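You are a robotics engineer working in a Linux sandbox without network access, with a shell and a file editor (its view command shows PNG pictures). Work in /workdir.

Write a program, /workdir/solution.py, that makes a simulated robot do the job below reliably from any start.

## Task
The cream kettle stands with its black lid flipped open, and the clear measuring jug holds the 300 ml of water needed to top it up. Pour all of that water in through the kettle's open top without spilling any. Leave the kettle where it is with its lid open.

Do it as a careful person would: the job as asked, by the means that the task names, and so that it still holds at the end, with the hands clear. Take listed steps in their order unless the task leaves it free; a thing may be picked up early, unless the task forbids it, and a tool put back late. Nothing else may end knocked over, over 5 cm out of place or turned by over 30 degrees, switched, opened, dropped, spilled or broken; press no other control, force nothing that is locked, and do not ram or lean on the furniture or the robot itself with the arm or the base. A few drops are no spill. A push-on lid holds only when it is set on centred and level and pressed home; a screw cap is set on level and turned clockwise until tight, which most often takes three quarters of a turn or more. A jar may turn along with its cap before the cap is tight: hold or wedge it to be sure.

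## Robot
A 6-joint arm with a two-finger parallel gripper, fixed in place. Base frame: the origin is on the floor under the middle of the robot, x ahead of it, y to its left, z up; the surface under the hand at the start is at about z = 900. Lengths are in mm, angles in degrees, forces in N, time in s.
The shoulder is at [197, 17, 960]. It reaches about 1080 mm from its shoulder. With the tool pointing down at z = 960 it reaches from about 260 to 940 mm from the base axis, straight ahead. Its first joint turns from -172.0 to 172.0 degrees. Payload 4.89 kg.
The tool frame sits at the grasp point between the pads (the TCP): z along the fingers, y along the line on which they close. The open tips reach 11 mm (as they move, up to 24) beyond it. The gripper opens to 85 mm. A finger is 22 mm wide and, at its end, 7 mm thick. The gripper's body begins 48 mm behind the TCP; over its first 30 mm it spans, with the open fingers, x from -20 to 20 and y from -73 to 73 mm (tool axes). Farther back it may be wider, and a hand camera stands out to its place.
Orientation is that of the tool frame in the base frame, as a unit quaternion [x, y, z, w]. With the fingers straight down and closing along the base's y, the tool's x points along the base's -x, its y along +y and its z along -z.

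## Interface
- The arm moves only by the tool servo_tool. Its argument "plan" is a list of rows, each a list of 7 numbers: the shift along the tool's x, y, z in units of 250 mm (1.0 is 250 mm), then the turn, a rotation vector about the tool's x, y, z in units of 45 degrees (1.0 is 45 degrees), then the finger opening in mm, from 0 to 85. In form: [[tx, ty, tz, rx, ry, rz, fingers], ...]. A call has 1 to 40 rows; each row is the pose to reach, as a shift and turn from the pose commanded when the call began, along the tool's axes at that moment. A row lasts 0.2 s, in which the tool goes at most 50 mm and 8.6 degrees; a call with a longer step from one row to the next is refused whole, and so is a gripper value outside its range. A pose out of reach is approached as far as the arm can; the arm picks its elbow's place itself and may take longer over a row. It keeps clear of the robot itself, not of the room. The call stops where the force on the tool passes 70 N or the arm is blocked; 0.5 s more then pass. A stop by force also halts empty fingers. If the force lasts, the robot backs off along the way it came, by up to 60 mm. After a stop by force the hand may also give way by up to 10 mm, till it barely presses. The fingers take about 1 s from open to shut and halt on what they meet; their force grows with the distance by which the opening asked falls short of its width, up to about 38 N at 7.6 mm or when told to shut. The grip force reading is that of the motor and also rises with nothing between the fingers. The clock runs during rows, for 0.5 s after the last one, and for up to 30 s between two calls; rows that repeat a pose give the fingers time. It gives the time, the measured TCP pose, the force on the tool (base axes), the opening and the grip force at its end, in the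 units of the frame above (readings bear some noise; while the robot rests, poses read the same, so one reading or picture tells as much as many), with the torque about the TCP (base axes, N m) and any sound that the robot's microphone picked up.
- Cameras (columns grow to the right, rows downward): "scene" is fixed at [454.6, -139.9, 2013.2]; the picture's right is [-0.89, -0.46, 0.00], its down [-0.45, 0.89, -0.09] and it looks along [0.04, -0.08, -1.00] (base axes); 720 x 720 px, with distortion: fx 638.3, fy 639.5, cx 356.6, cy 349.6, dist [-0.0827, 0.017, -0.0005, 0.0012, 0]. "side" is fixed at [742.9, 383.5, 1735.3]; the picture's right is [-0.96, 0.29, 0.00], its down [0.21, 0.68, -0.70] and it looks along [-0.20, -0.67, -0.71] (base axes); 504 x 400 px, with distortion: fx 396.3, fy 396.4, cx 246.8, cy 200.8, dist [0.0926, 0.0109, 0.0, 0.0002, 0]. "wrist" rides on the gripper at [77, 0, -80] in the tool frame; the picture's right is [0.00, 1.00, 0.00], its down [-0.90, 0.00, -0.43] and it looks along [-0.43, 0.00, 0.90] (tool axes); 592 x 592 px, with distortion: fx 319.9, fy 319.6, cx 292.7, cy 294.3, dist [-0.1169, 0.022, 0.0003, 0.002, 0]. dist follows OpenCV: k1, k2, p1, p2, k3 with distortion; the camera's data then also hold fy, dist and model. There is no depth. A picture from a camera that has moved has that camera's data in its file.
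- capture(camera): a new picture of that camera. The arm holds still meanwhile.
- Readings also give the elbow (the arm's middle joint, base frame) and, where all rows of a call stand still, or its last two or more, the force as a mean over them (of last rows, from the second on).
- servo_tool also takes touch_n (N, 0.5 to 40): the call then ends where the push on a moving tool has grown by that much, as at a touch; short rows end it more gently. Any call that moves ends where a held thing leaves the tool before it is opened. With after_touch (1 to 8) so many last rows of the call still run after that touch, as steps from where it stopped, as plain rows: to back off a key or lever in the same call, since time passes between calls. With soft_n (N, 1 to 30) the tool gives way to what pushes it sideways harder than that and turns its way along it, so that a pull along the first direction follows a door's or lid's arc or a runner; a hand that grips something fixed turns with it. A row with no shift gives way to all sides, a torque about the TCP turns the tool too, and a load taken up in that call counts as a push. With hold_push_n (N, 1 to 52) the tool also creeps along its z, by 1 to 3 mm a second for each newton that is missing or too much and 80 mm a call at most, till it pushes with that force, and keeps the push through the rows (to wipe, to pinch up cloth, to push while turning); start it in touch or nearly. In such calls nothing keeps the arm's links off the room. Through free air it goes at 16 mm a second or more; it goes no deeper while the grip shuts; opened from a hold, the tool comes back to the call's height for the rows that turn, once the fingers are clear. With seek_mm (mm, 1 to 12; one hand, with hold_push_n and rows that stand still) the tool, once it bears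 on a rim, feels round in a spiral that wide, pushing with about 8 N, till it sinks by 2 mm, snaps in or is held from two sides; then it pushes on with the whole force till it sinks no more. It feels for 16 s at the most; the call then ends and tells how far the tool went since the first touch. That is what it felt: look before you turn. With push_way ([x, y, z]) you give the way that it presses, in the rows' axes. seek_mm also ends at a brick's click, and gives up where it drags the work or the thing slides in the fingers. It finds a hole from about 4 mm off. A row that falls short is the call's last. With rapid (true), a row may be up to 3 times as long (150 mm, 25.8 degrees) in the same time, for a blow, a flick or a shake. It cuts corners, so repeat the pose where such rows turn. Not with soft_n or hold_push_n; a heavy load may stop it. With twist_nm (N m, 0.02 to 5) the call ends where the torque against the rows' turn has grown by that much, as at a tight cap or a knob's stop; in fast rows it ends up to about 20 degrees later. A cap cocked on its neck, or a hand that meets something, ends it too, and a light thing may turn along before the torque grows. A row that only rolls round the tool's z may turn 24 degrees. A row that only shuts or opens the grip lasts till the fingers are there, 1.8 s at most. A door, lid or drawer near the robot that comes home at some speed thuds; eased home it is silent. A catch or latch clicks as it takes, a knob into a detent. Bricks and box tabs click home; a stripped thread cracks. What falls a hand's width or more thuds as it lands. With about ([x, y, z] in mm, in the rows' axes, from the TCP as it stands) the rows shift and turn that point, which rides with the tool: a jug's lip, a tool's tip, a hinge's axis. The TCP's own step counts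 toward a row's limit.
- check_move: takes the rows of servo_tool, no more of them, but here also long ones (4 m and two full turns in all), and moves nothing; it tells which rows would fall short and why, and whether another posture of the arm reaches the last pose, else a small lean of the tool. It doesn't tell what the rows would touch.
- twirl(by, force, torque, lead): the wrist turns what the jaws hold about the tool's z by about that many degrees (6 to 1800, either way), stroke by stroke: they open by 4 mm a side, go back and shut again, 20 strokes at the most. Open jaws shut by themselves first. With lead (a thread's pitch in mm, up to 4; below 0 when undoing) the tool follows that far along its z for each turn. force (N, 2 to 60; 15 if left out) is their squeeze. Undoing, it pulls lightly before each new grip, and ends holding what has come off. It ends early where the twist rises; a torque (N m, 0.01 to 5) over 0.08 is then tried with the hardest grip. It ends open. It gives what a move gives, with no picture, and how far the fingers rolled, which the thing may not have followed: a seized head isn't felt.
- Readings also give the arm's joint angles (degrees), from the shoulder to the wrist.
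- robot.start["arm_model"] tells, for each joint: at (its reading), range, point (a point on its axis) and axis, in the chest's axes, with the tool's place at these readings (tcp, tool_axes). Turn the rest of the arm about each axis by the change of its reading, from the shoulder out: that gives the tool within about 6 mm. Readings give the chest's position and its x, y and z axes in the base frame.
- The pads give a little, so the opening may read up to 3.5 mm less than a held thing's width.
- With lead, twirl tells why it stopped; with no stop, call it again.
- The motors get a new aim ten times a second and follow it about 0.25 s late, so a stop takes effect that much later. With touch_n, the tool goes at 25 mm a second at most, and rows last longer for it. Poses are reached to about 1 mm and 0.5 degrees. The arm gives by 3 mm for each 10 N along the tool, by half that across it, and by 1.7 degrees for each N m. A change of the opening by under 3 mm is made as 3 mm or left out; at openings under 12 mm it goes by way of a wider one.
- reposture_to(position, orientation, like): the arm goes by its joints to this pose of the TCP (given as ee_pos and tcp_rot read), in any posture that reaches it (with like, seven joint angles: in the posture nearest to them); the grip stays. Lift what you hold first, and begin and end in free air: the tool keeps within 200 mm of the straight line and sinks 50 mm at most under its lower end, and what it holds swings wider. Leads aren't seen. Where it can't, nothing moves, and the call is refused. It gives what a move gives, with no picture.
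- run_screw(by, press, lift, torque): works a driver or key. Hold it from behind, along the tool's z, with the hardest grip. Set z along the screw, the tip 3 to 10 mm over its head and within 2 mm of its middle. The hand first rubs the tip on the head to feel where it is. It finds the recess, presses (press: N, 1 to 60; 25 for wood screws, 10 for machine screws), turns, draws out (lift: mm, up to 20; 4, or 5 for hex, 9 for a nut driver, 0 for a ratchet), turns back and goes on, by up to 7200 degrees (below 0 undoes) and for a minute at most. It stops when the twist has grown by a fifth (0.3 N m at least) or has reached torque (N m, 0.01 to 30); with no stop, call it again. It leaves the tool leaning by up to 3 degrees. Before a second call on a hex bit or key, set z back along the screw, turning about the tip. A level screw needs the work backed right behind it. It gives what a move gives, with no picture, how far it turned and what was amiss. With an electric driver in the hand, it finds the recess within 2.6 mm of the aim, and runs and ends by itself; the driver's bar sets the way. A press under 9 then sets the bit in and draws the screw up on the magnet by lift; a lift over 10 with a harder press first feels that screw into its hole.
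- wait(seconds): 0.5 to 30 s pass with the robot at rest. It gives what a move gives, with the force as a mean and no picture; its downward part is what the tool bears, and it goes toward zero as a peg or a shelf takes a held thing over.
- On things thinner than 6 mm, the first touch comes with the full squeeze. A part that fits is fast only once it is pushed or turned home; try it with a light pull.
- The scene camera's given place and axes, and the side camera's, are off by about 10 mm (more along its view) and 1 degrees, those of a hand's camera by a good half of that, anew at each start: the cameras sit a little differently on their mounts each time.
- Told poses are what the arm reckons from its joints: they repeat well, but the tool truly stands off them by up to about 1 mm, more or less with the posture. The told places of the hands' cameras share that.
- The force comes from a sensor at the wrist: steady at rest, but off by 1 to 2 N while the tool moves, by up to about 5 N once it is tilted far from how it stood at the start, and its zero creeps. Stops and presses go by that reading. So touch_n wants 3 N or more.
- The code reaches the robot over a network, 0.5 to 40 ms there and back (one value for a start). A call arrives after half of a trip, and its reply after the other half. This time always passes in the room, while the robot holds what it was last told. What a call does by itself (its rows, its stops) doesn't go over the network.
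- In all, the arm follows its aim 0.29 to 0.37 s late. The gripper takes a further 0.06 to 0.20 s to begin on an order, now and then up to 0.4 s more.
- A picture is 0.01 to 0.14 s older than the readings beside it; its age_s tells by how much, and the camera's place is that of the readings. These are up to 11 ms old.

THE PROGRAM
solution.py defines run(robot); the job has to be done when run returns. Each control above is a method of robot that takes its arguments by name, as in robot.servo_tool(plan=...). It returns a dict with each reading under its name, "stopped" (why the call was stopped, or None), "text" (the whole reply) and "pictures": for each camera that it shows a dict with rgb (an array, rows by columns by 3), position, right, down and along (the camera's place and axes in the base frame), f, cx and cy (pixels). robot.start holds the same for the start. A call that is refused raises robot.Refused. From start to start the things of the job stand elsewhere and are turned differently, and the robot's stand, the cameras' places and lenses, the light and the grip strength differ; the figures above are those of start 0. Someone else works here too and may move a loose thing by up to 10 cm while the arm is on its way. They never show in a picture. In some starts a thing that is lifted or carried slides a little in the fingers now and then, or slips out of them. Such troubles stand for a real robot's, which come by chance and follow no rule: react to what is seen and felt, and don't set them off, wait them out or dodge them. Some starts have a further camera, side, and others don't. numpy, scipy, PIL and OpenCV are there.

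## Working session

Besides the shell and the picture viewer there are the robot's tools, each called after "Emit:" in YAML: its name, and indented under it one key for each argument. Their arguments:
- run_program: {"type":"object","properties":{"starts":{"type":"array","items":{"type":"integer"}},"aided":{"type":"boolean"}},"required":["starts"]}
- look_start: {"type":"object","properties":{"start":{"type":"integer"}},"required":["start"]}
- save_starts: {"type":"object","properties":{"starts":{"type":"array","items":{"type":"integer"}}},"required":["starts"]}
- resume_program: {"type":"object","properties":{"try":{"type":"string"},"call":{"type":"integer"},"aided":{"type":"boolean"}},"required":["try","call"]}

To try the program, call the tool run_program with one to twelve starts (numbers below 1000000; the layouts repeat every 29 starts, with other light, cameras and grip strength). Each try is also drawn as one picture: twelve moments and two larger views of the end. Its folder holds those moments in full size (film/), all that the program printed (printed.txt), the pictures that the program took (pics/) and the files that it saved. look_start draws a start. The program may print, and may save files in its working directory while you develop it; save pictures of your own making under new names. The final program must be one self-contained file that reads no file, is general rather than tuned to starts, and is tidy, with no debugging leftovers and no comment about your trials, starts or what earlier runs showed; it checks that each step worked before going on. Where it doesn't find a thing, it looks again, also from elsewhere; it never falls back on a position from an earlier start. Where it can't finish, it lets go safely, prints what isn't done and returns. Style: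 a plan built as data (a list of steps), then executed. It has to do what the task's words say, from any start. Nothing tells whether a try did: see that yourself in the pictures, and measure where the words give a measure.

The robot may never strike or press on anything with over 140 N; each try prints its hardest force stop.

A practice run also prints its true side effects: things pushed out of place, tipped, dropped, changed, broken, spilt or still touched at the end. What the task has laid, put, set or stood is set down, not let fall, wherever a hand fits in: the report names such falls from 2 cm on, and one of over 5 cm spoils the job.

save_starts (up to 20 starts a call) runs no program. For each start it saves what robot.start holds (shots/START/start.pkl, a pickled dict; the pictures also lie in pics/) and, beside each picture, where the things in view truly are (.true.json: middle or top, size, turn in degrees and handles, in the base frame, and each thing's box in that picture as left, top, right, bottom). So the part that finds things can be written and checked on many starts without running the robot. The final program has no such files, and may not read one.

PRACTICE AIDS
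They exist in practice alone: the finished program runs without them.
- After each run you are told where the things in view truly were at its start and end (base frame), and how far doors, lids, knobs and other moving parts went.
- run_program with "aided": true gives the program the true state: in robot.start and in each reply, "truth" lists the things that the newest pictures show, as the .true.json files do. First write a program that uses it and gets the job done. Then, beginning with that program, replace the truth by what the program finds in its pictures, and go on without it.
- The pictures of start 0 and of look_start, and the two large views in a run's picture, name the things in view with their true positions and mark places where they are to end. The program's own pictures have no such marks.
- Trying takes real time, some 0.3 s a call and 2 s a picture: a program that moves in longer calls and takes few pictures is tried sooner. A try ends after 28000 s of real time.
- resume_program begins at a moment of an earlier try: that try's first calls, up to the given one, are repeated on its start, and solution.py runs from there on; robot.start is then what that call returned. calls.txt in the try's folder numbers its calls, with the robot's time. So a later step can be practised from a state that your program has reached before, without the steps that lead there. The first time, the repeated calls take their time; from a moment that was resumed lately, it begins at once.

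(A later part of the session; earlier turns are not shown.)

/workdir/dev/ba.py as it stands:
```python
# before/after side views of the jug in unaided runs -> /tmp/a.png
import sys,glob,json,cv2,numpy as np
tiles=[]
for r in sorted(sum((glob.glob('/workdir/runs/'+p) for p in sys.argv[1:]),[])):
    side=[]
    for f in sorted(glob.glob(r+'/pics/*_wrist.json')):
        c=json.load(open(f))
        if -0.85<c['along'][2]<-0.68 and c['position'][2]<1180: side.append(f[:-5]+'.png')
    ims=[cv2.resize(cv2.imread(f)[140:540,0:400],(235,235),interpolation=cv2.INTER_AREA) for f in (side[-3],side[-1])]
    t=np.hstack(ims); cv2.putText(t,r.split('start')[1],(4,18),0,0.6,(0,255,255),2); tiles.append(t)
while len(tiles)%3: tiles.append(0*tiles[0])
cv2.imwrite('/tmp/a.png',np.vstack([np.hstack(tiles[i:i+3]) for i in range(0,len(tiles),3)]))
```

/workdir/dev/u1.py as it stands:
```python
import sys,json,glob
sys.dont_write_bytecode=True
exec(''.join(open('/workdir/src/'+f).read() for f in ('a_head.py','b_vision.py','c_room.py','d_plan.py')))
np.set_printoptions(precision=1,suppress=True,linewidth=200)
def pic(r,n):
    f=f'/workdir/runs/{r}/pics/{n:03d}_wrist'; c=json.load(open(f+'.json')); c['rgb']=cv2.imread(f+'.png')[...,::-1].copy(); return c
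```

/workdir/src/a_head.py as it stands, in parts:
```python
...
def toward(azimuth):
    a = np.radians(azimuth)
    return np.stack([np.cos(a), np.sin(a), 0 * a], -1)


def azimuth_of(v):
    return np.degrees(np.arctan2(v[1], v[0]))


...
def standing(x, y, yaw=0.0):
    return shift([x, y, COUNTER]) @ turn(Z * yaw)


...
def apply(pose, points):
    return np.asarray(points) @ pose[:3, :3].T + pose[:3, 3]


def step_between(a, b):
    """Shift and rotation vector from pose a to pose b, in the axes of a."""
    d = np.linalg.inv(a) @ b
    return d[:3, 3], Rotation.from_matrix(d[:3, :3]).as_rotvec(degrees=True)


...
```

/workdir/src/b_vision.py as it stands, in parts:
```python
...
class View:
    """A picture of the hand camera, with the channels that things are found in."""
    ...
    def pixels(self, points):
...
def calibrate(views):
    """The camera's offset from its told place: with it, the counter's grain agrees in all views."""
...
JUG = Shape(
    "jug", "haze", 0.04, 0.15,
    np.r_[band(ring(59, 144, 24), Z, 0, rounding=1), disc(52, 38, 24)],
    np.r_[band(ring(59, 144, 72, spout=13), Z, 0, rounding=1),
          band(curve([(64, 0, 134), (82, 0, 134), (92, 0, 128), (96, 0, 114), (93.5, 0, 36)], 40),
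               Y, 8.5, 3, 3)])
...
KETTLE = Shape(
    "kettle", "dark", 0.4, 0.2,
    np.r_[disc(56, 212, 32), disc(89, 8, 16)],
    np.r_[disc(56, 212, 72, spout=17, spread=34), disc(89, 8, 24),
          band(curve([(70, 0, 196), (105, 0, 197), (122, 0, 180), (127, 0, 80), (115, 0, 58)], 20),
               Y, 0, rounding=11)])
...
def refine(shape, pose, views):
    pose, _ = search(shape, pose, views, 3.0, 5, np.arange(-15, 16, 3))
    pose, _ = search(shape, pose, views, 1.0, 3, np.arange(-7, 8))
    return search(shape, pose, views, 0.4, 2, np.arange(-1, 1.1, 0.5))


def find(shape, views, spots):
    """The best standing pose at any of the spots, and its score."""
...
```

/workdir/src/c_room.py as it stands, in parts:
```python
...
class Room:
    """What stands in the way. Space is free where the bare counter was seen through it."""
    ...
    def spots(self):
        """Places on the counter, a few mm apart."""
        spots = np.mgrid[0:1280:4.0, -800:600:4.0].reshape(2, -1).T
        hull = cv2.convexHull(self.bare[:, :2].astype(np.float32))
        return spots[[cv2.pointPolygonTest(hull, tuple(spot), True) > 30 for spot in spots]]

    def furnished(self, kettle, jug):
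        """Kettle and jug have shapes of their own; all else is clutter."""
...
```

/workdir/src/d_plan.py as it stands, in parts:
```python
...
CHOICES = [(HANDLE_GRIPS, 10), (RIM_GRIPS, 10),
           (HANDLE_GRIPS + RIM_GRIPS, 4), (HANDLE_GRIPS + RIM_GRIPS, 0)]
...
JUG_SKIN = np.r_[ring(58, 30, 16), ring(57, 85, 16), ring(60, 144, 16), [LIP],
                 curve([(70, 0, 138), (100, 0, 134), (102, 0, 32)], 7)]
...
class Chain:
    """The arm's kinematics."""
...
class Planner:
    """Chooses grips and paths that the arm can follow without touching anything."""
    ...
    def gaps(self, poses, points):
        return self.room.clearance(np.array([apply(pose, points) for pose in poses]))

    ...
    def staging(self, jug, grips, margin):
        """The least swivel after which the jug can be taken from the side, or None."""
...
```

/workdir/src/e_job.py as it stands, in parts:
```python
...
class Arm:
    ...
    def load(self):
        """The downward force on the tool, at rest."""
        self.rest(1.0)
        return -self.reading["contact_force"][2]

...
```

View /tmp/a.png

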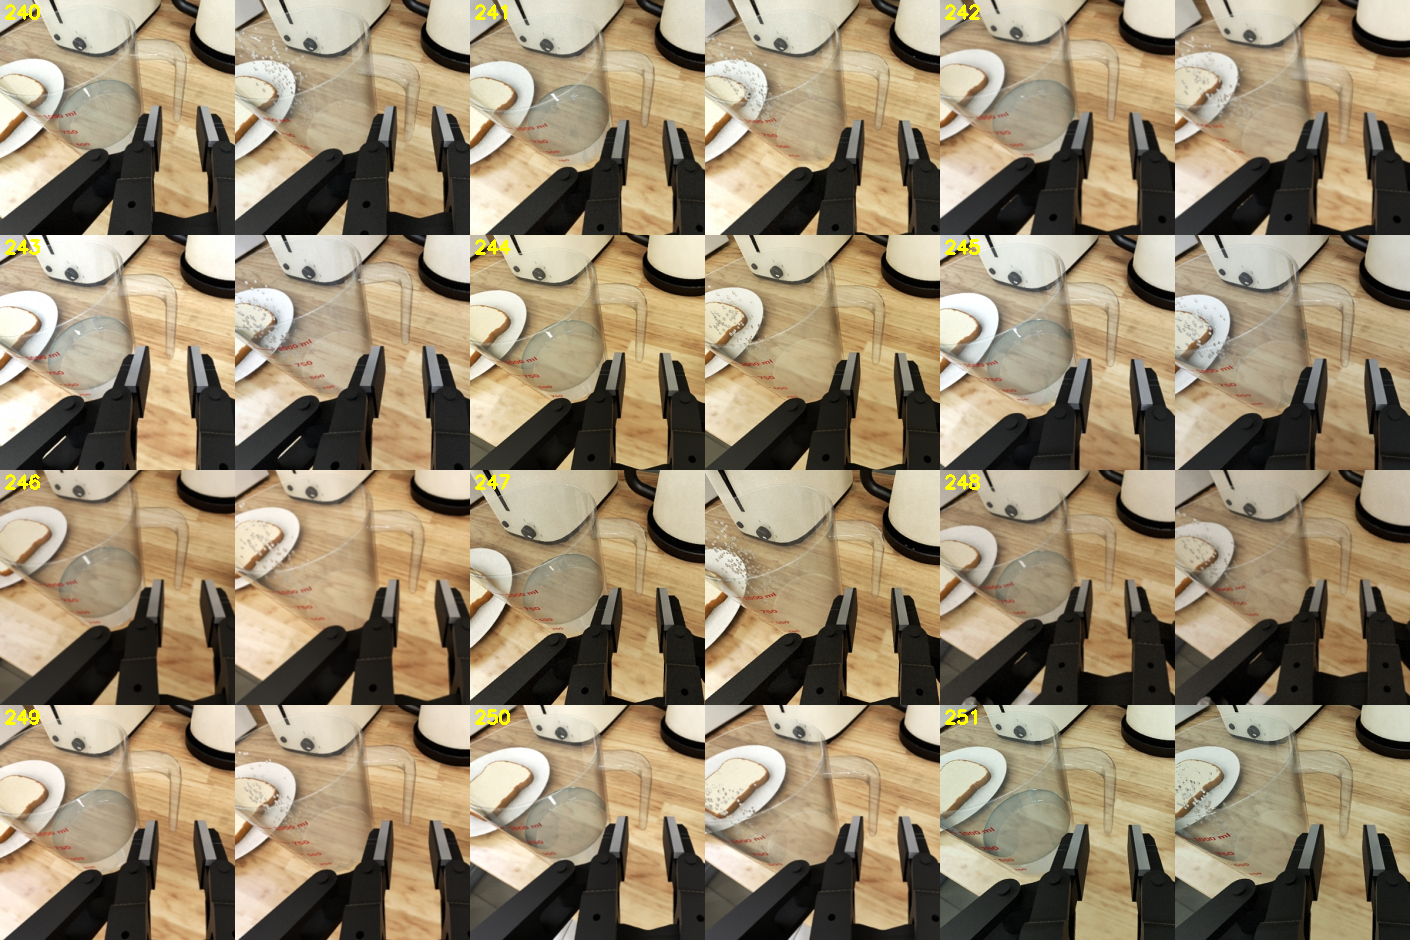

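View /tmp/b.png

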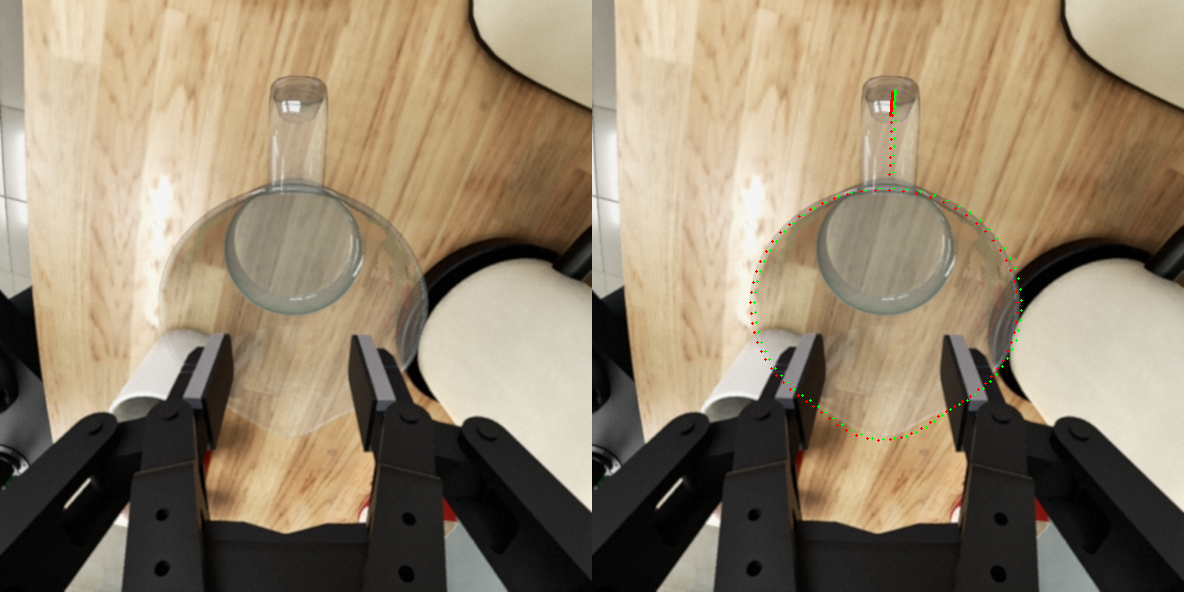

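Emit:
run_program:
  starts: [252,253,254,255,256,257,258,259,260,261,262,263]

```text
start 252: the program ran to its end; ended at 293 s after 95 calls; force stops 0; side effects: none; picture: runs/020_start252/film.png
truly, at the start (base frame, mm): measuring jug middle [567.0, -8.0, 972.0], turned 143.0 degrees; kettle middle [729.0, -191.0, 1014.0], turned 45.0 degrees; mug middle [417.0, -121.0, 947.0], turned -115.0 degrees; kettle lid middle [744.0, -175.0, 1172.0], turned to 82.0 degrees (shut 0.0, open 82.0); mug middle [325.0, -213.0, 947.0], turned -140.0 degrees
truly, at the end (base frame, mm): measuring jug middle [567.0, -6.0, 972.0], turned 142.0 degrees; kettle middle [729.0, -191.0, 1014.0], turned 45.0 degrees; mug middle [417.0, -121.0, 947.0], turned -115.0 degrees; kettle lid middle [744.0, -175.0, 1172.0], turned to 81.8 degrees (shut 0.0, open 82.0)
truly, parts that move: kettle lid turns from 0 (shut) to 82 (open) degrees: 82 at the start, 81.8 to 82 on the way, 81.8 at the end; toaster browning dial turns from 0 (shut) to 250 (open) degrees: 100 at the start, 100 to 100 on the way, 100 at the end; toaster lever slides from 0 (shut) to 76 (open) mm: -0 at the start, -0 to -0 on the way, -0 at the end; toaster cancel button slides from 0 (shut) to 2 (open) mm: -0 at the start, -0 to -0 on the way, -0 at the end; kettle switch turns from 0 (shut) to 14 (open) degrees: 0 at the start, 0 to 0 on the way, 0 at the end
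Done: the water is in the kettle.

start 253: the program ran to its end; ended at 283 s after 99 calls; force stops 0; side effects: none; picture: runs/020_start253/film.png
truly, at the start (base frame, mm): measuring jug middle [572.0, -44.0, 972.0], turned -37.0 degrees; kettle middle [801.0, -262.0, 1014.0], turned 45.0 degrees; mug middle [306.0, -376.0, 947.0], turned -165.0 degrees; mug middle [398.0, -285.0, 947.0], turned -140.0 degrees; mug middle [489.0, -192.0, 947.0], turned -115.0 degrees
truly, at the end (base frame, mm): measuring jug middle [575.0, -42.0, 972.0], turned -39.0 degrees; kettle middle [801.0, -262.0, 1014.0], turned 45.0 degrees; mug middle [489.0, -192.0, 947.0], turned -115.0 degrees
truly, parts that move: kettle lid turns from 0 (shut) to 82 (open) degrees: 82 at the start, 81.8 to 82 on the way, 81.8 at the end; toaster browning dial turns from 0 (shut) to 250 (open) degrees: 100 at the start, 100 to 100 on the way, 100 at the end; toaster lever slides from 0 (shut) to 76 (open) mm: -0 at the start, -0 to -0 on the way, -0 at the end; toaster cancel button slides from 0 (shut) to 2 (open) mm: -0 at the start, -0 to -0 on the way, -0 at the end; kettle switch turns from 0 (shut) to 14 (open) degrees: 0 at the start, 0 to 0 on the way, 0 at the end
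Done: the water is in the kettle.

start 254: the program ran to its end; ended at 548 s after 179 calls; force stops 0; side effects: none; picture: runs/020_start254/film.png
truly, at the start (base frame, mm): measuring jug middle [681.0, -208.0, 972.0], turned 135.0 degrees; kettle middle [846.0, -307.0, 1014.0], turned 45.0 degrees
truly, at the end (base frame, mm): measuring jug middle [684.0, -208.0, 972.0], turned 135.0 degrees; kettle middle [846.0, -307.0, 1014.0], turned 45.0 degrees
truly, parts that move: kettle lid turns from 0 (shut) to 82 (open) degrees: 82 at the start, 81.8 to 82 on the way, 81.8 at the end; toaster lever slides from 0 (shut) to 76 (open) mm: -0 at the start, -0 to -0 on the way, -0 at the end; toaster browning dial turns from 0 (shut) to 250 (open) degrees: 100 at the start, 100 to 100 on the way, 100 at the end; kettle switch turns from 0 (shut) to 14 (open) degrees: 0 at the start, 0 to 0 on the way, 0 at the end; toaster cancel button slides from 0 (shut) to 2 (open) mm: -0 at the start, -0 to -0 on the way, -0 at the end; microwave timer dial turns from 0 (shut) to 300 (open) degrees: 0 at the start, 0 to 0 on the way, 0 at the end; microwave power dial turns from 0 (shut) to 180 (open) degrees: 180 at the start, 180 to 180 on the way, 180 at the end
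Couldn't swivel the jug's handle within reach: there is no room to swivel the jug.
Couldn't swivel the jug's handle within reach: there is no room to swivel the jug.
Couldn't swivel the jug's handle within reach: there is no room to swivel the jug.
Couldn't swivel the jug's handle within reach: there is no room to swivel the jug.
Couldn't swivel the jug's handle within reach: there is no room to swivel the jug.
Done: the water is in the kettle.

start 255: the program ran to its end; ended at 289 s after 95 calls; force stops 0; side effects: none; picture: runs/020_start255/film.png
truly, at the start (base frame, mm): measuring jug middle [682.0, 56.0, 972.0], turned 136.0 degrees; kettle middle [816.0, -174.0, 1014.0], turned 45.0 degrees
truly, at the end (base frame, mm): measuring jug middle [684.0, 53.0, 972.0], turned 136.0 degrees; kettle middle [816.0, -174.0, 1014.0], turned 45.0 degrees; mug middle [504.0, -104.0, 947.0], turned -115.0 degrees; mug middle [413.0, -196.0, 947.0], turned -140.0 degrees
truly, parts that move: kettle lid turns from 0 (shut) to 82 (open) degrees: 82 at the start, 81.8 to 82 on the way, 81.8 at the end; toaster browning dial turns from 0 (shut) to 250 (open) degrees: 100 at the start, 100 to 100 on the way, 100 at the end; toaster lever slides from 0 (shut) to 76 (open) mm: -0 at the start, -0 to -0 on the way, -0 at the end; toaster cancel button slides from 0 (shut) to 2 (open) mm: -0 at the start, -0 to -0 on the way, -0 at the end; kettle switch turns from 0 (shut) to 14 (open) degrees: 0 at the start, 0 to 0 on the way, 0 at the end
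Done: the water is in the kettle.

start 256: the program ran to its end; ended at 273 s after 97 calls; force stops 0; side effects: none; picture: runs/020_start256/film.png
truly, at the start (base frame, mm): measuring jug middle [629.0, -109.0, 972.0], turned -84.0 degrees; kettle middle [775.0, -285.0, 1014.0], turned 45.0 degrees
truly, at the end (base frame, mm): measuring jug middle [630.0, -109.0, 972.0], turned -84.0 degrees; kettle middle [775.0, -286.0, 1014.0], turned 45.0 degrees; mug middle [463.0, -216.0, 947.0], turned -115.0 degrees
truly, parts that move: kettle lid turns from 0 (shut) to 82 (open) degrees: 82 at the start, 81.8 to 82 on the way, 81.8 at the end; toaster browning dial turns from 0 (shut) to 250 (open) degrees: 100 at the start, 100 to 100 on the way, 100 at the end; toaster lever slides from 0 (shut) to 76 (open) mm: -0 at the start, -0 to -0 on the way, -0 at the end; toaster cancel button slides from 0 (shut) to 2 (open) mm: -0 at the start, -0 to -0 on the way, -0 at the end; kettle switch turns from 0 (shut) to 14 (open) degrees: 0 at the start, 0 to 0 on the way, 0 at the end
Done: the water is in the kettle.

start 257: the program ran to its end; ended at 275 s after 96 calls; force stops 0; side effects: none; picture: runs/020_start257/film.png
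truly, at the start (base frame, mm): measuring jug middle [608.0, 133.0, 972.0], turned -63.0 degrees; kettle middle [821.0, -140.0, 1014.0], turned 45.0 degrees
truly, at the end (base frame, mm): measuring jug middle [609.0, 134.0, 972.0], turned -64.0 degrees; kettle middle [821.0, -140.0, 1014.0], turned 45.0 degrees; mug middle [509.0, -70.0, 947.0], turned -115.0 degrees; mug middle [416.0, -162.0, 947.0], turned -140.0 degrees
truly, parts that move: kettle lid turns from 0 (shut) to 82 (open) degrees: 82 at the start, 81.8 to 82 on the way, 81.8 at the end; toaster browning dial turns from 0 (shut) to 250 (open) degrees: 100 at the start, 100 to 100 on the way, 100 at the end; toaster cancel button slides from 0 (shut) to 2 (open) mm: -0 at the start, -0 to -0 on the way, -0 at the end; toaster lever slides from 0 (shut) to 76 (open) mm: -0 at the start, -0 to -0 on the way, -0 at the end; kettle switch turns from 0 (shut) to 14 (open) degrees: 0 at the start, 0 to 0 on the way, 0 at the end
Done: the water is in the kettle.

start 258: the program ran to its end; ended at 277 s after 94 calls; force stops 0; side effects: none; picture: runs/020_start258/film.png
truly, at the start (base frame, mm): measuring jug middle [746.0, 102.0, 972.0], turned -49.0 degrees; kettle middle [867.0, -123.0, 1014.0], turned 45.0 degrees
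truly, at the end (base frame, mm): measuring jug middle [743.0, 103.0, 972.0], turned -50.0 degrees; kettle middle [867.0, -123.0, 1014.0], turned 45.0 degrees; mug middle [555.0, -54.0, 947.0], turned -115.0 degrees; mug middle [463.0, -146.0, 947.0], turned -140.0 degrees
truly, parts that move: kettle lid turns from 0 (shut) to 82 (open) degrees: 82 at the start, 81.8 to 82 on the way, 81.8 at the end; toaster browning dial turns from 0 (shut) to 250 (open) degrees: 100 at the start, 100 to 100 on the way, 100 at the end; toaster lever slides from 0 (shut) to 76 (open) mm: -0 at the start, -0 to -0 on the way, -0 at the end; toaster cancel button slides from 0 (shut) to 2 (open) mm: -0 at the start, -0 to -0 on the way, -0 at the end; microwave timer dial turns from 0 (shut) to 300 (open) degrees: 0 at the start, 0 to 0 on the way, 0 at the end; kettle switch turns from 0 (shut) to 14 (open) degrees: 0 at the start, 0 to 0 on the way, 0 at the end
Done: the water is in the kettle.

start 259: the program ran to its end; ended at 288 s after 97 calls; force stops 0; side effects: none; picture: runs/020_start259/film.png
truly, at the start (base frame, mm): measuring jug middle [589.0, 50.0, 972.0], turned 170.0 degrees; kettle middle [739.0, -129.0, 1014.0], turned 45.0 degrees; mug middle [427.0, -59.0, 947.0], turned -115.0 degrees; kettle lid middle [754.0, -113.0, 1172.0], turned to 82.0 degrees (shut 0.0, open 82.0); mug middle [335.0, -151.0, 947.0], turned -140.0 degrees
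truly, at the end (base frame, mm): measuring jug middle [593.0, 50.0, 972.0], turned 171.0 degrees; kettle middle [739.0, -129.0, 1014.0], turned 45.0 degrees; mug middle [427.0, -59.0, 947.0], turned -115.0 degrees; kettle lid middle [754.0, -114.0, 1172.0], turned to 81.8 degrees (shut 0.0, open 82.0); mug middle [335.0, -151.0, 947.0], turned -140.0 degrees
truly, parts that move: kettle lid turns from 0 (shut) to 82 (open) degrees: 82 at the start, 81.8 to 82 on the way, 81.8 at the end; toaster lever slides from 0 (shut) to 76 (open) mm: -0 at the start, -0 to -0 on the way, -0 at the end; toaster browning dial turns from 0 (shut) to 250 (open) degrees: 100 at the start, 100 to 100 on the way, 100 at the end; toaster cancel button slides from 0 (shut) to 2 (open) mm: -0 at the start, -0 to -0 on the way, -0 at the end; kettle switch turns from 0 (shut) to 14 (open) degrees: 0 at the start, 0 to 0 on the way, 0 at the end
Done: the water is in the kettle.

start 260: the program ran to its end; ended at 371 s after 122 calls; force stops 0; side effects: none; picture: runs/020_start260/film.png
truly, at the start (base frame, mm): measuring jug middle [670.0, 3.0, 972.0], turned 133.0 degrees; kettle middle [809.0, -252.0, 1014.0], turned 45.0 degrees; mug middle [406.0, -274.0, 947.0], turned -140.0 degrees; mug middle [313.0, -366.0, 947.0], turned -165.0 degrees; mug middle [497.0, -182.0, 947.0], turned -115.0 degrees
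truly, at the end (base frame, mm): measuring jug middle [670.0, 3.0, 972.0], turned 132.0 degrees; kettle middle [809.0, -252.0, 1014.0], turned 45.0 degrees; mug middle [497.0, -182.0, 947.0], turned -115.0 degrees
truly, parts that move: kettle lid turns from 0 (shut) to 82 (open) degrees: 82 at the start, 81.8 to 82 on the way, 81.8 at the end; toaster browning dial turns from 0 (shut) to 250 (open) degrees: 100 at the start, 100 to 100 on the way, 100 at the end; toaster lever slides from 0 (shut) to 76 (open) mm: -0 at the start, -0 to -0 on the way, -0 at the end; toaster cancel button slides from 0 (shut) to 2 (open) mm: -0 at the start, -0 to -0 on the way, -0 at the end; kettle switch turns from 0 (shut) to 14 (open) degrees: 0 at the start, 0 to 0 on the way, 0 at the end
Couldn't swivel the jug back: the hand met something.
Done: the water is in the kettle.

start 261: the program ran to its end; ended at 318 s after 100 calls; force stops 0; side effects: none; picture: runs/020_start261/film.png
truly, at the start (base frame, mm): measuring jug middle [671.0, -26.0, 972.0], turned 52.0 degrees; kettle middle [794.0, -196.0, 1014.0], turned 45.0 degrees
truly, at the end (base frame, mm): measuring jug middle [670.0, -26.0, 972.0], turned 52.0 degrees; kettle middle [794.0, -196.0, 1014.0], turned 45.0 degrees; mug middle [482.0, -127.0, 947.0], turned -115.0 degrees
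truly, parts that move: kettle lid turns from 0 (shut) to 82 (open) degrees: 82 at the start, 81.8 to 82 on the way, 81.8 at the end; toaster lever slides from 0 (shut) to 76 (open) mm: -0 at the start, -0 to -0 on the way, -0 at the end; toaster browning dial turns from 0 (shut) to 250 (open) degrees: 100 at the start, 100 to 100 on the way, 100 at the end; toaster cancel button slides from 0 (shut) to 2 (open) mm: -0 at the start, -0 to -0 on the way, -0 at the end; kettle switch turns from 0 (shut) to 14 (open) degrees: 0 at the start, 0 to 0 on the way, 0 at the end; microwave timer dial turns from 0 (shut) to 300 (open) degrees: 0 at the start, 0 to 0 on the way, 0 at the end
Done: the water is in the kettle.

start 262: the program ran to its end; ended at 295 s after 98 calls; force stops 0; side effects: none; picture: runs/020_start262/film.png
truly, at the start (base frame, mm): measuring jug middle [569.0, -23.0, 972.0], turned 140.0 degrees; kettle middle [724.0, -196.0, 1014.0], turned 45.0 degrees
truly, at the end (base frame, mm): measuring jug middle [569.0, -27.0, 972.0], turned 139.0 degrees; kettle middle [724.0, -196.0, 1014.0], turned 45.0 degrees; mug middle [412.0, -126.0, 947.0], turned -115.0 degrees; kettle lid middle [739.0, -180.0, 1172.0], turned to 81.8 degrees (shut 0.0, open 82.0)
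truly, parts that move: kettle lid turns from 0 (shut) to 82 (open) degrees: 82 at the start, 81.8 to 82 on the way, 81.8 at the end; toaster lever slides from 0 (shut) to 76 (open) mm: -0 at the start, -0 to -0 on the way, -0 at the end; toaster browning dial turns from 0 (shut) to 250 (open) degrees: 100 at the start, 100 to 100 on the way, 100 at the end; toaster cancel button slides from 0 (shut) to 2 (open) mm: -0 at the start, -0 to -0 on the way, -0 at the end; kettle switch turns from 0 (shut) to 14 (open) degrees: 0 at the start, 0 to 0 on the way, 0 at the end
Done: the water is in the kettle.

start 263: the program ran to its end; ended at 284 s after 97 calls; force stops 0; side effects: none; picture: runs/020_start263/film.png
truly, at the start (base frame, mm): measuring jug middle [594.0, 122.0, 972.0], turned -44.0 degrees; kettle middle [831.0, -88.0, 1014.0], turned 45.0 degrees; mug middle [336.0, -202.0, 947.0], turned -165.0 degrees; mug middle [427.0, -111.0, 947.0], turned -140.0 degrees; lid middle [523.0, -481.0, 1053.0], turned -135.0 degrees
truly, at the end (base frame, mm): measuring jug middle [591.0, 124.0, 972.0], turned -44.0 degrees; kettle middle [831.0, -88.0, 1014.0], turned 45.0 degrees; mug middle [519.0, -18.0, 947.0], turned -115.0 degrees; mug middle [427.0, -111.0, 947.0], turned -140.0 degrees
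truly, parts that move: kettle lid turns from 0 (shut) to 82 (open) degrees: 82 at the start, 81.8 to 82 on the way, 81.8 at the end; toaster browning dial turns from 0 (shut) to 250 (open) degrees: 100 at the start, 100 to 100 on the way, 100 at the end; toaster lever slides from 0 (shut) to 76 (open) mm: -0 at the start, -0 to -0 on the way, -0 at the end; toaster cancel button slides from 0 (shut) to 2 (open) mm: -0 at the start, -0 to -0 on the way, -0 at the end; kettle switch turns from 0 (shut) to 14 (open) degrees: 0 at the start, 0 to 0 on the way, 0 at the end
Done: the water is in the kettle.
```

```bash
cd /workdir && python dev/ba.py '020*'; ls runs/020_start254/pics | grep wrist.png | tr '\n' ' '; echo; sed -n 1,40p runs/020_start254/calls.txt | tr '\n' ';'; echo; ls runs/020_start260/pics | grep wrist.png | tr '\n' ' '; sed -n 70,122p runs/020_start260/calls.txt | tr '\n' ';'
```

```text
000_wrist.png 005_wrist.png 007_wrist.png 010_wrist.png 013_wrist.png 016_wrist.png 019_wrist.png 022_wrist.png 031_wrist.png 033_wrist.png 036_wrist.png 039_wrist.png 048_wrist.png 050_wrist.png 053_wrist.png 055_wrist.png 058_wrist.png 060_wrist.png 063_wrist.png 066_wrist.png 068_wrist.png 076_wrist.png 078_wrist.png 080_wrist.png 083_wrist.png 090_wrist.png 093_wrist.png 095_wrist.png 098_wrist.png 105_wrist.png 107_wrist.png 109_wrist.png 112_wrist.png 114_wrist.png 118_wrist.png 125_wrist.png 139_wrist.png 147_wrist.png 159_wrist.png 177_wrist.png 195_wrist.png 196_wrist.png 203_wrist.png 216_wrist.png 
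1 2.2 s servo_tool;2 3.7 s reposture_to;3 6.8 s servo_tool;4 6.8 s capture;5 11.1 s servo_tool;6 11.1 s capture;7 14.6 s servo_tool;8 14.6 s capture;9 20.3 s servo_tool;10 20.3 s capture;11 28.8 s servo_tool;12 28.8 s capture;13 34.6 s servo_tool;14 34.6 s capture;15 44.0 s servo_tool;16 44.1 s capture;17 52.2 s servo_tool;18 56.3 s servo_tool;19 57.3 s servo_tool;20 59.8 s reposture_to;21 62.8 s servo_tool;22 62.8 s capture;23 67.1 s servo_tool;24 67.2 s capture;25 70.6 s servo_tool;26 70.7 s capture;27 79.9 s servo_tool;28 79.9 s capture;29 86.3 s servo_tool;30 90.3 s servo_tool;31 91.4 s servo_tool;32 93.8 s reposture_to;33 96.8 s servo_tool;34 96.9 s capture;35 101.1 s servo_tool;36 101.2 s capture;37 104.6 s servo_tool;38 104.7 s capture;39 110.0 s servo_tool;40 110.1 s capture;
000_wrist.png 005_wrist.png 008_wrist.png 010_wrist.png 013_wrist.png 017_wrist.png 026_wrist.png 043_wrist.png 052_wrist.png 066_wrist.png 087_wrist.png 101_wrist.png 102_wrist.png 109_wrist.png 123_wrist.png 125_wrist.png 128_wrist.png 130_wrist.png 134_wrist.png 141_wrist.png 153_wrist.png 70 226.0 s servo_tool;71 227.7 s servo_tool;72 230.9 s servo_tool;73 233.0 s servo_tool;74 235.3 s servo_tool;75 235.3 s capture;76 235.5 s capture;77 239.3 s servo_tool;78 242.7 s servo_tool;79 247.7 s reposture_to;80 251.6 s servo_tool;81 254.7 s servo_tool;82 254.8 s capture;83 258.6 s servo_tool;84 260.2 s wait;85 262.5 s servo_tool;86 264.2 s servo_tool;87 267.8 s servo_tool;88 270.1 s servo_tool;89 271.4 s servo_tool;90 275.5 s servo_tool;91 277.3 s servo_tool;92 279.0 s reposture_to;93 282.1 s servo_tool;94 282.2 s capture;95 286.5 s servo_tool;96 286.5 s capture;97 290.1 s servo_tool;98 290.1 s capture;99 299.8 s servo_tool;100 299.8 s capture;101 308.6 s servo_tool;102 310.7 s servo_tool;103 310.7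 s capture;104 313.4 s servo_tool;105 316.7 s servo_tool;106 318.3 s reposture_to;107 322.2 s servo_tool;108 325.4 s servo_tool;109 325.4 s capture;110 329.3 s servo_tool;111 330.8 s wait;112 335.2 s servo_tool;113 337.6 s servo_tool;114 346.3 s servo_tool;115 352.2 s servo_tool;116 354.4 s servo_tool;117 357.9 s servo_tool;118 360.4 s servo_tool;119 364.3 s servo_tool;120 364.4 s capture;121 367.0 s servo_tool;122 370.8 s servo_tool;
```

View /workdir/runs/020_start254/film.png

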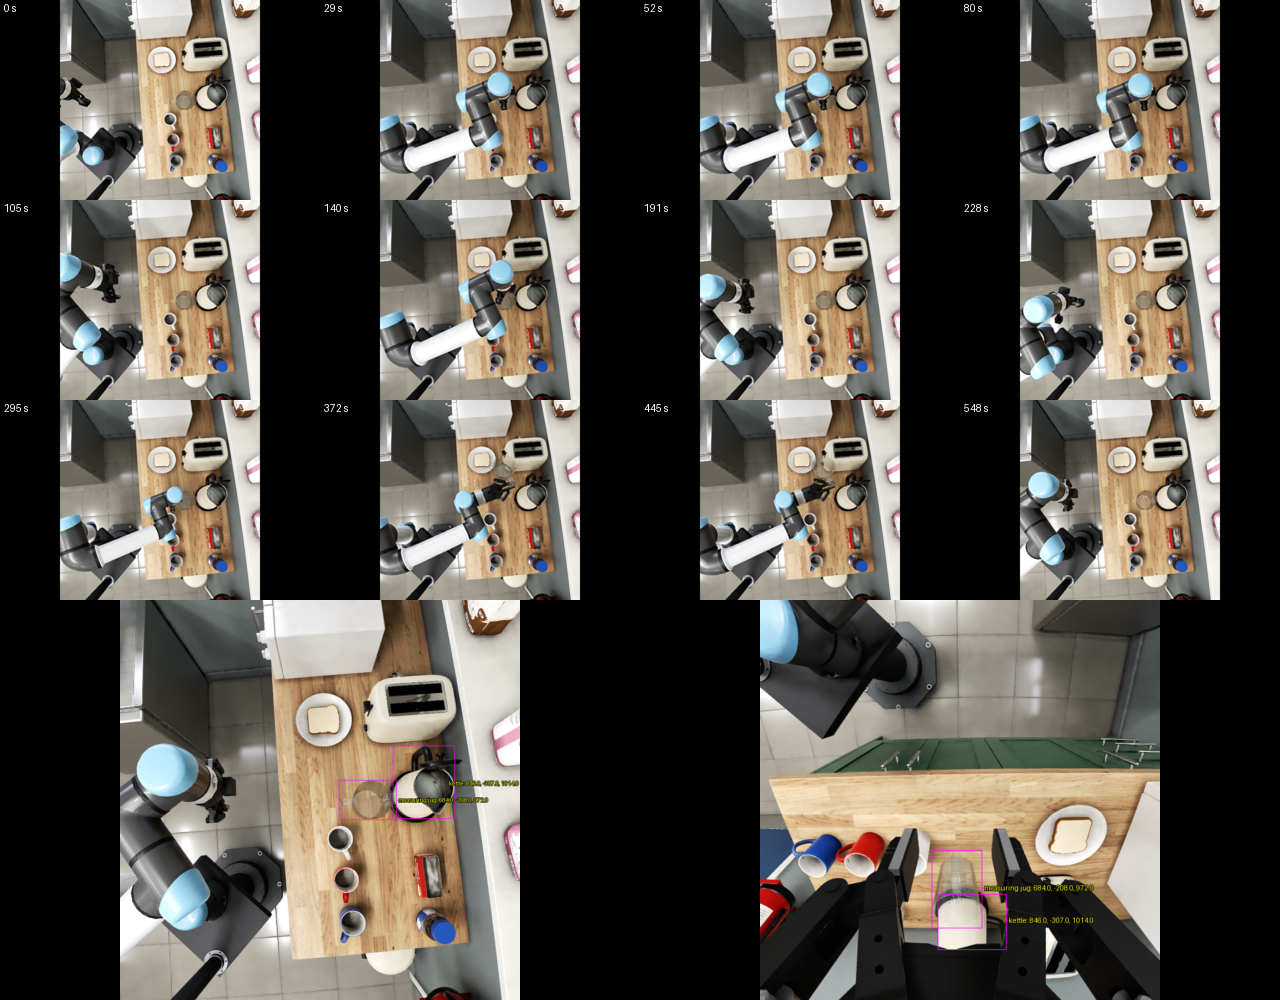

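```bash
cd /workdir/dev && python - <<'E'
exec(open('u1.py').read())
import pickle
r='020_start254'
c=np.array([681,-208,0])-14.3*toward(135); T=standing(c[0],c[1],135)
c=np.array([846,-307,0])-31.5*toward(45); TK=standing(c[0],c[1],45)
def e(P,T): a,b=step_between(T,P); return np.r_[a[:2],b[2]]
ch=Chain(pickle.load(open('../shots/22/start.pkl','rb')))
ims=[]
for far,close in (((5,7,10),(13,)),((31,33,36),(39,)),((76,78,80),(83,)),((105,107,109),(112,)),((105,107,109,114),(118,))):
    V=[View(pic(r,n)) for n in far]; m=calibrate(V); R=Room(V)
    K,sk=find(KETTLE,V[-3:],R.spots()); J,sj=find(JUG,V[-3:],R.spots())
    C=[View(pic(r,n),m) for n in close]; m=calibrate(V+C); J2,s2=refine(JUG,J,C)
    print(far,'J',e(J,T),f'{sj:.2f}','J2',e(J2,T),f'{s2:.2f}','true',f'{refine(JUG,T,C)[1]:.2f}',e(refine(JUG,T,C)[0],T),'K',e(K,TK),f'{sk:.2f}',[c.pose[:3,3] for c in C])
    R=Room(V+C).furnished(K,J2); P=Planner(ch,R)
    print('   jug gap',P.gaps(J2[None],JUG_SKIN).min(),'front/wall',R.front,R.wall,[bool(P.staging(J2,g,mm)) for g,mm in CHOICES[::3]])
    im=pic(r,close[0])['rgb'][...,::-1].copy()
    for pose,col in ((T,(0,255,0)),(J2,(0,0,255))):
        for p in C[0].pixels(apply(pose,JUG.whole[::2,:3])): cv2.circle(im,tuple(int(x) for x in p),1,col,-1)
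    h=cv2.resize((255-np.clip(R.distance[:,:,3],0,40)*6).astype(np.uint8)[40:130,30:130],(592,592),interpolation=cv2.INTER_NEAREST)
    ims.append(np.vstack([im,cv2.cvtColor(h,8)]))
cv2.imwrite('/tmp/b.png',cv2.resize(np.hstack([ims[0],ims[1],ims[-1]]),None,fx=.8,fy=.8,interpolation=cv2.INTER_AREA))
E
```

```text
(5, 7, 10) J [-0.7  1.4 -1.5] 0.23 J2 [ 1.7 -5.2  2.5] 0.21 true 0.21 [ 1.8 -5.2  2.5] K [ 250.7   12.2 -173. ] 0.20 [array([ 464.1,   94.1, 1427.8])]
   jug gap 1.4336706693457706 front/wall 345.0681029864015 860.6508206457647 [False, False]
(31, 33, 36) J [-0.5  2.1 -1.5] 0.22 J2 [-3.  -0.6  0. ] 0.33 true 0.32 [-2.8 -0.8 -0.5] K [ 247.9   10.5 -175. ] 0.20 [array([ 594.3, -120.8, 1322.4])]
   jug gap 1.2059100069105562 front/wall 345.06810299015444 859.8418892116287 [False, False]
(76, 78, 80) J [-1.   1.7 -1.5] 0.23 J2 [-3.4 -1.  -1.5] 0.33 true 0.33 [-3.1 -1.1 -1. ] K [ 249.     9.6 -175. ] 0.20 [array([ 595.3, -122.6, 1322.8])]
   jug gap 0.23766706189866274 front/wall 345.068102988278 859.8418901517307 [False, False]
(105, 107, 109) J [ 0.   2.1 -1.5] 0.22 J2 [ 1.1 -4.7  2.5] 0.21 true 0.21 [ 4.1 -6.1  3. ] K [ 249.3   13.6 -173. ] 0.20 [array([ 462.6,   94. , 1428.3])]
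   jug gap 0.9020674943786924 front/wall 345.0681028957147 939.0378308520422 [False, False]
(105, 107, 109, 114) J [-2.  -0.7  0. ] 0.23 J2 [-2.1 -1.1  0.5] 0.36 true 0.36 [-2.  -1.4  1. ] K [ 256.9    7.1 -121. ] 0.17 [array([ 563.2, -274.7, 1321.5])]
   jug gap 2.4767921839073064 front/wall 345.0681031756276 939.0378305721293 [False, False]
```

View /tmp/b.png

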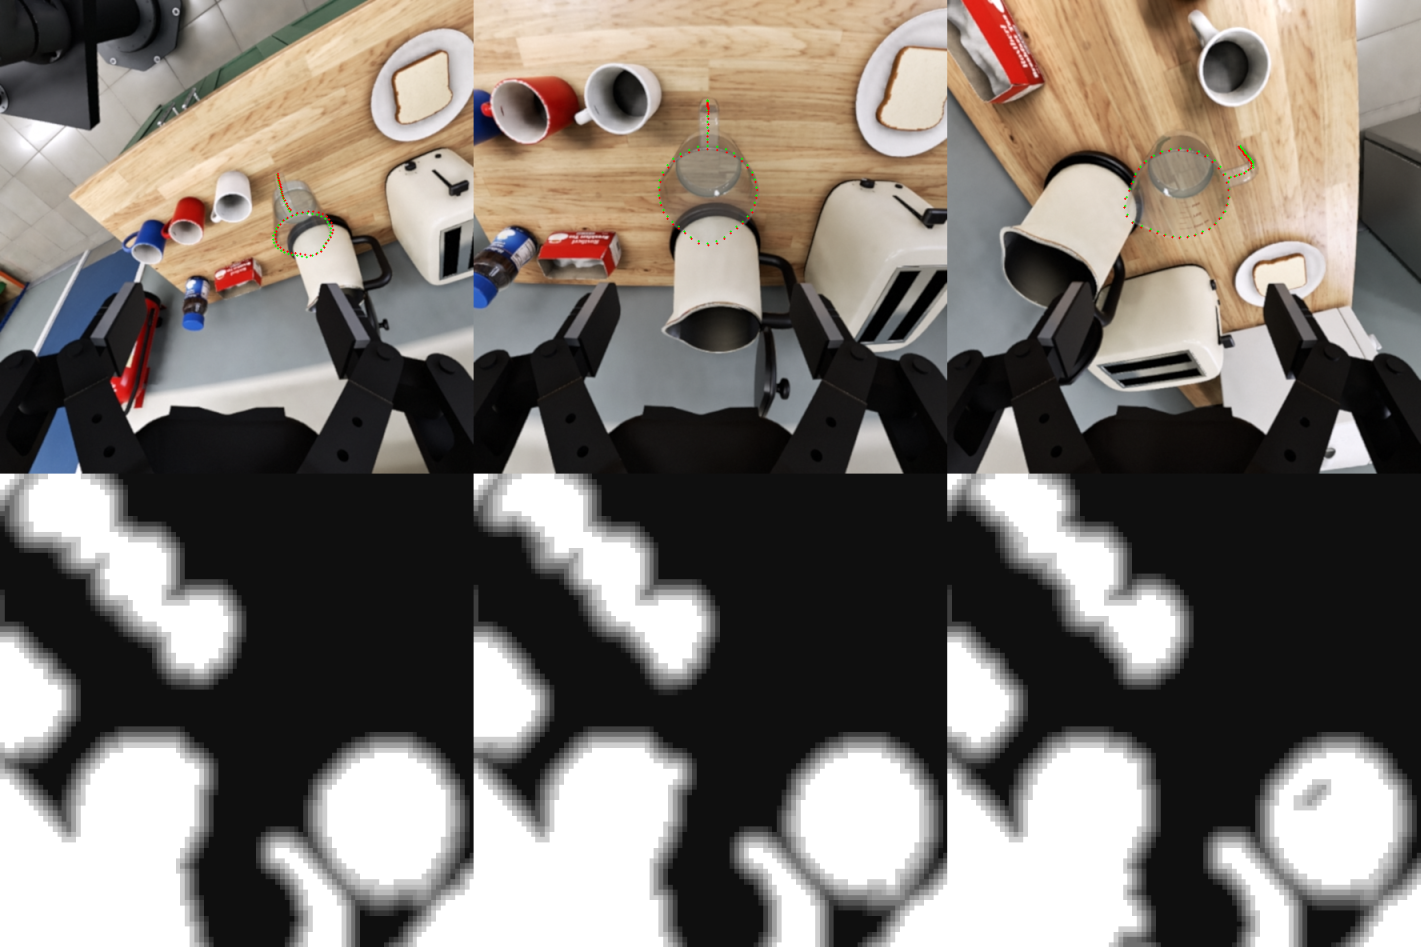

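```bash
cd /workdir/dev && cat > u2.py <<'E'
# first three survey views of many runs: kettle/jug finding and room
exec(open('u1.py').read())
import pickle,re,os,time
RR=pickle.load(open('/tmp/R.pkl','rb'))
def e(P,T): a,b=step_between(T,P); return np.r_[a[:2],b[2]]
def first(r,k=3):
    ns=sorted(int(os.path.basename(f)[:3]) for f in glob.glob(f'/workdir/runs/{r}/pics/*_wrist.png'))[1:k+1]
    return [pic(r,n) for n in ns]
if __name__=='__main__':
  for r in sorted(os.path.basename(p) for a in sys.argv[1:] for p in glob.glob('/workdir/runs/'+a)):
    s=int(r.split('start')[1]); d=RR[s%29]; V=[View(p) for p in first(r)]; calibrate(V); R=Room(V); t=time.time()
    sp=R.spots(); K,sk=find(KETTLE,V,sp); J,sj=find(JUG,V,sp); kd=d['kettle'][:3,3]@R.inward
    print(s,s%29,f'K{sk:.2f} {np.linalg.norm(e(K,d["kettle"])):.0f} J{sj:.2f} {np.linalg.norm(e(J,d["jug"])):.0f} spot{np.linalg.norm(sp-d["kettle"][:2,3],axis=1).min():.0f} deep{R.wall-R.front:.0f} behind{R.wall-kd:.0f} az{azimuth_of(R.inward):.0f} {time.time()-t:.0f}s',flush=True)
E
export OMP_NUM_THREADS=1; (python u2.py '018*' '019_start24[0-5]' > /tmp/a.txt &  python u2.py '019_start24[6-9]' '019_start25*' '020*' > /tmp/b.txt; wait); paste /tmp/a.txt /tmp/b.txt
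python - <<'E'
exec(open('u2.py').read().split("if __name__")[0])
ims=[]
for p in first('020_start254'):
    v=View(p); im=p['rgb'][...,::-1].copy(); im[v.wood]=(im[v.wood]*[.6,1,.6]).astype(np.uint8); ims.append(im)
cv2.imwrite('/tmp/b.png',cv2.resize(np.hstack(ims),None,fx=.8,fy=.8,interpolation=cv2.INTER_AREA))
E
```

```text
200 26 K0.51 2 J0.28 1 spot1 deep588 behind188 az-45 4s	246 14 K0.55 3 J0.29 1 spot1 deep594 behind158 az-45 5s
201 27 K0.54 3 J0.29 2 spot1 deep588 behind229 az-45 5s	247 15 K0.53 3 J0.28 3 spot1 deep588 behind193 az-45 5s
202 28 K0.57 4 J0.27 3 spot2 deep588 behind183 az-45 4s	248 16 K0.55 3 J0.25 2 spot1 deep594 behind218 az-45 5s
203 0 K0.56 3 J0.30 2 spot2 deep588 behind188 az-45 5s	249 17 K0.55 5 J0.27 2 spot2 deep592 behind144 az-45 5s
204 1 K0.56 2 J0.31 2 spot2 deep588 behind192 az-45 6s	250 18 K0.57 1 J0.35 2 spot2 deep594 behind190 az-45 4s
205 2 K0.47 4 J0.29 1 spot2 deep583 behind187 az-45 5s	251 19 K0.53 4 J0.38 2 spot2 deep588 behind187 az-45 5s
206 3 K0.56 2 J0.28 1 spot2 deep591 behind123 az-45 5s	252 20 K0.56 3 J0.29 4 spot2 deep588 behind187 az-45 5s
207 4 K0.55 1 J0.30 1 spot1 deep588 behind116 az-45 5s	253 21 K0.53 9 J0.31 1 spot1 deep588 behind131 az-45 5s
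208 5 K0.53 4 J0.25 2 spot1 deep588 behind156 az-45 5s	254 22 K0.20 305 J0.23 2 spot61 deep510 behind40 az-45 5s
209 6 K0.54 3 J0.28 1 spot1 deep588 behind123 az-45 5s	255 23 K0.57 3 J0.28 2 spot2 deep594 behind194 az-45 5s
210 7 K0.52 7 J0.23 1 spot2 deep588 behind183 az-45 6s	256 24 K0.54 9 J0.23 5 spot1 deep588 behind184 az-45 5s
211 8 K0.55 4 J0.28 4 spot2 deep588 behind187 az-45 6s	257 25 K0.50 3 J0.28 1 spot2 deep583 behind158 az-45 6s
240 8 K0.54 3 J0.30 3 spot2 deep588 behind187 az-45 5s	258 26 K0.48 4 J0.27 3 spot1 deep594 behind188 az-45 5s
241 9 K0.55 4 J0.26 2 spot2 deep588 behind156 az-45 6s	259 27 K0.53 2 J0.28 1 spot1 deep591 behind227 az-44 6s
242 10 K0.50 10 J0.28 2 spot2 deep583 behind136 az-45 5s	260 28 K0.56 3 J0.26 1 spot2 deep594 behind189 az-45 5s
243 11 K0.55 2 J0.31 1 spot1 deep588 behind188 az-45 6s	261 0 K0.56 4 J0.30 4 spot2 deep588 behind188 az-45 5s
244 12 K0.56 5 J0.29 3 spot1 deep588 behind188 az-45 6s	262 1 K0.55 6 J0.28 1 spot2 deep583 behind181 az-45 5s
245 13 K0.57 2 J0.31 3 spot2 deep588 behind188 az-45 6s	263 2 K0.46 5 J0.26 3 spot2 deep588 behind187 az-45 6s
```

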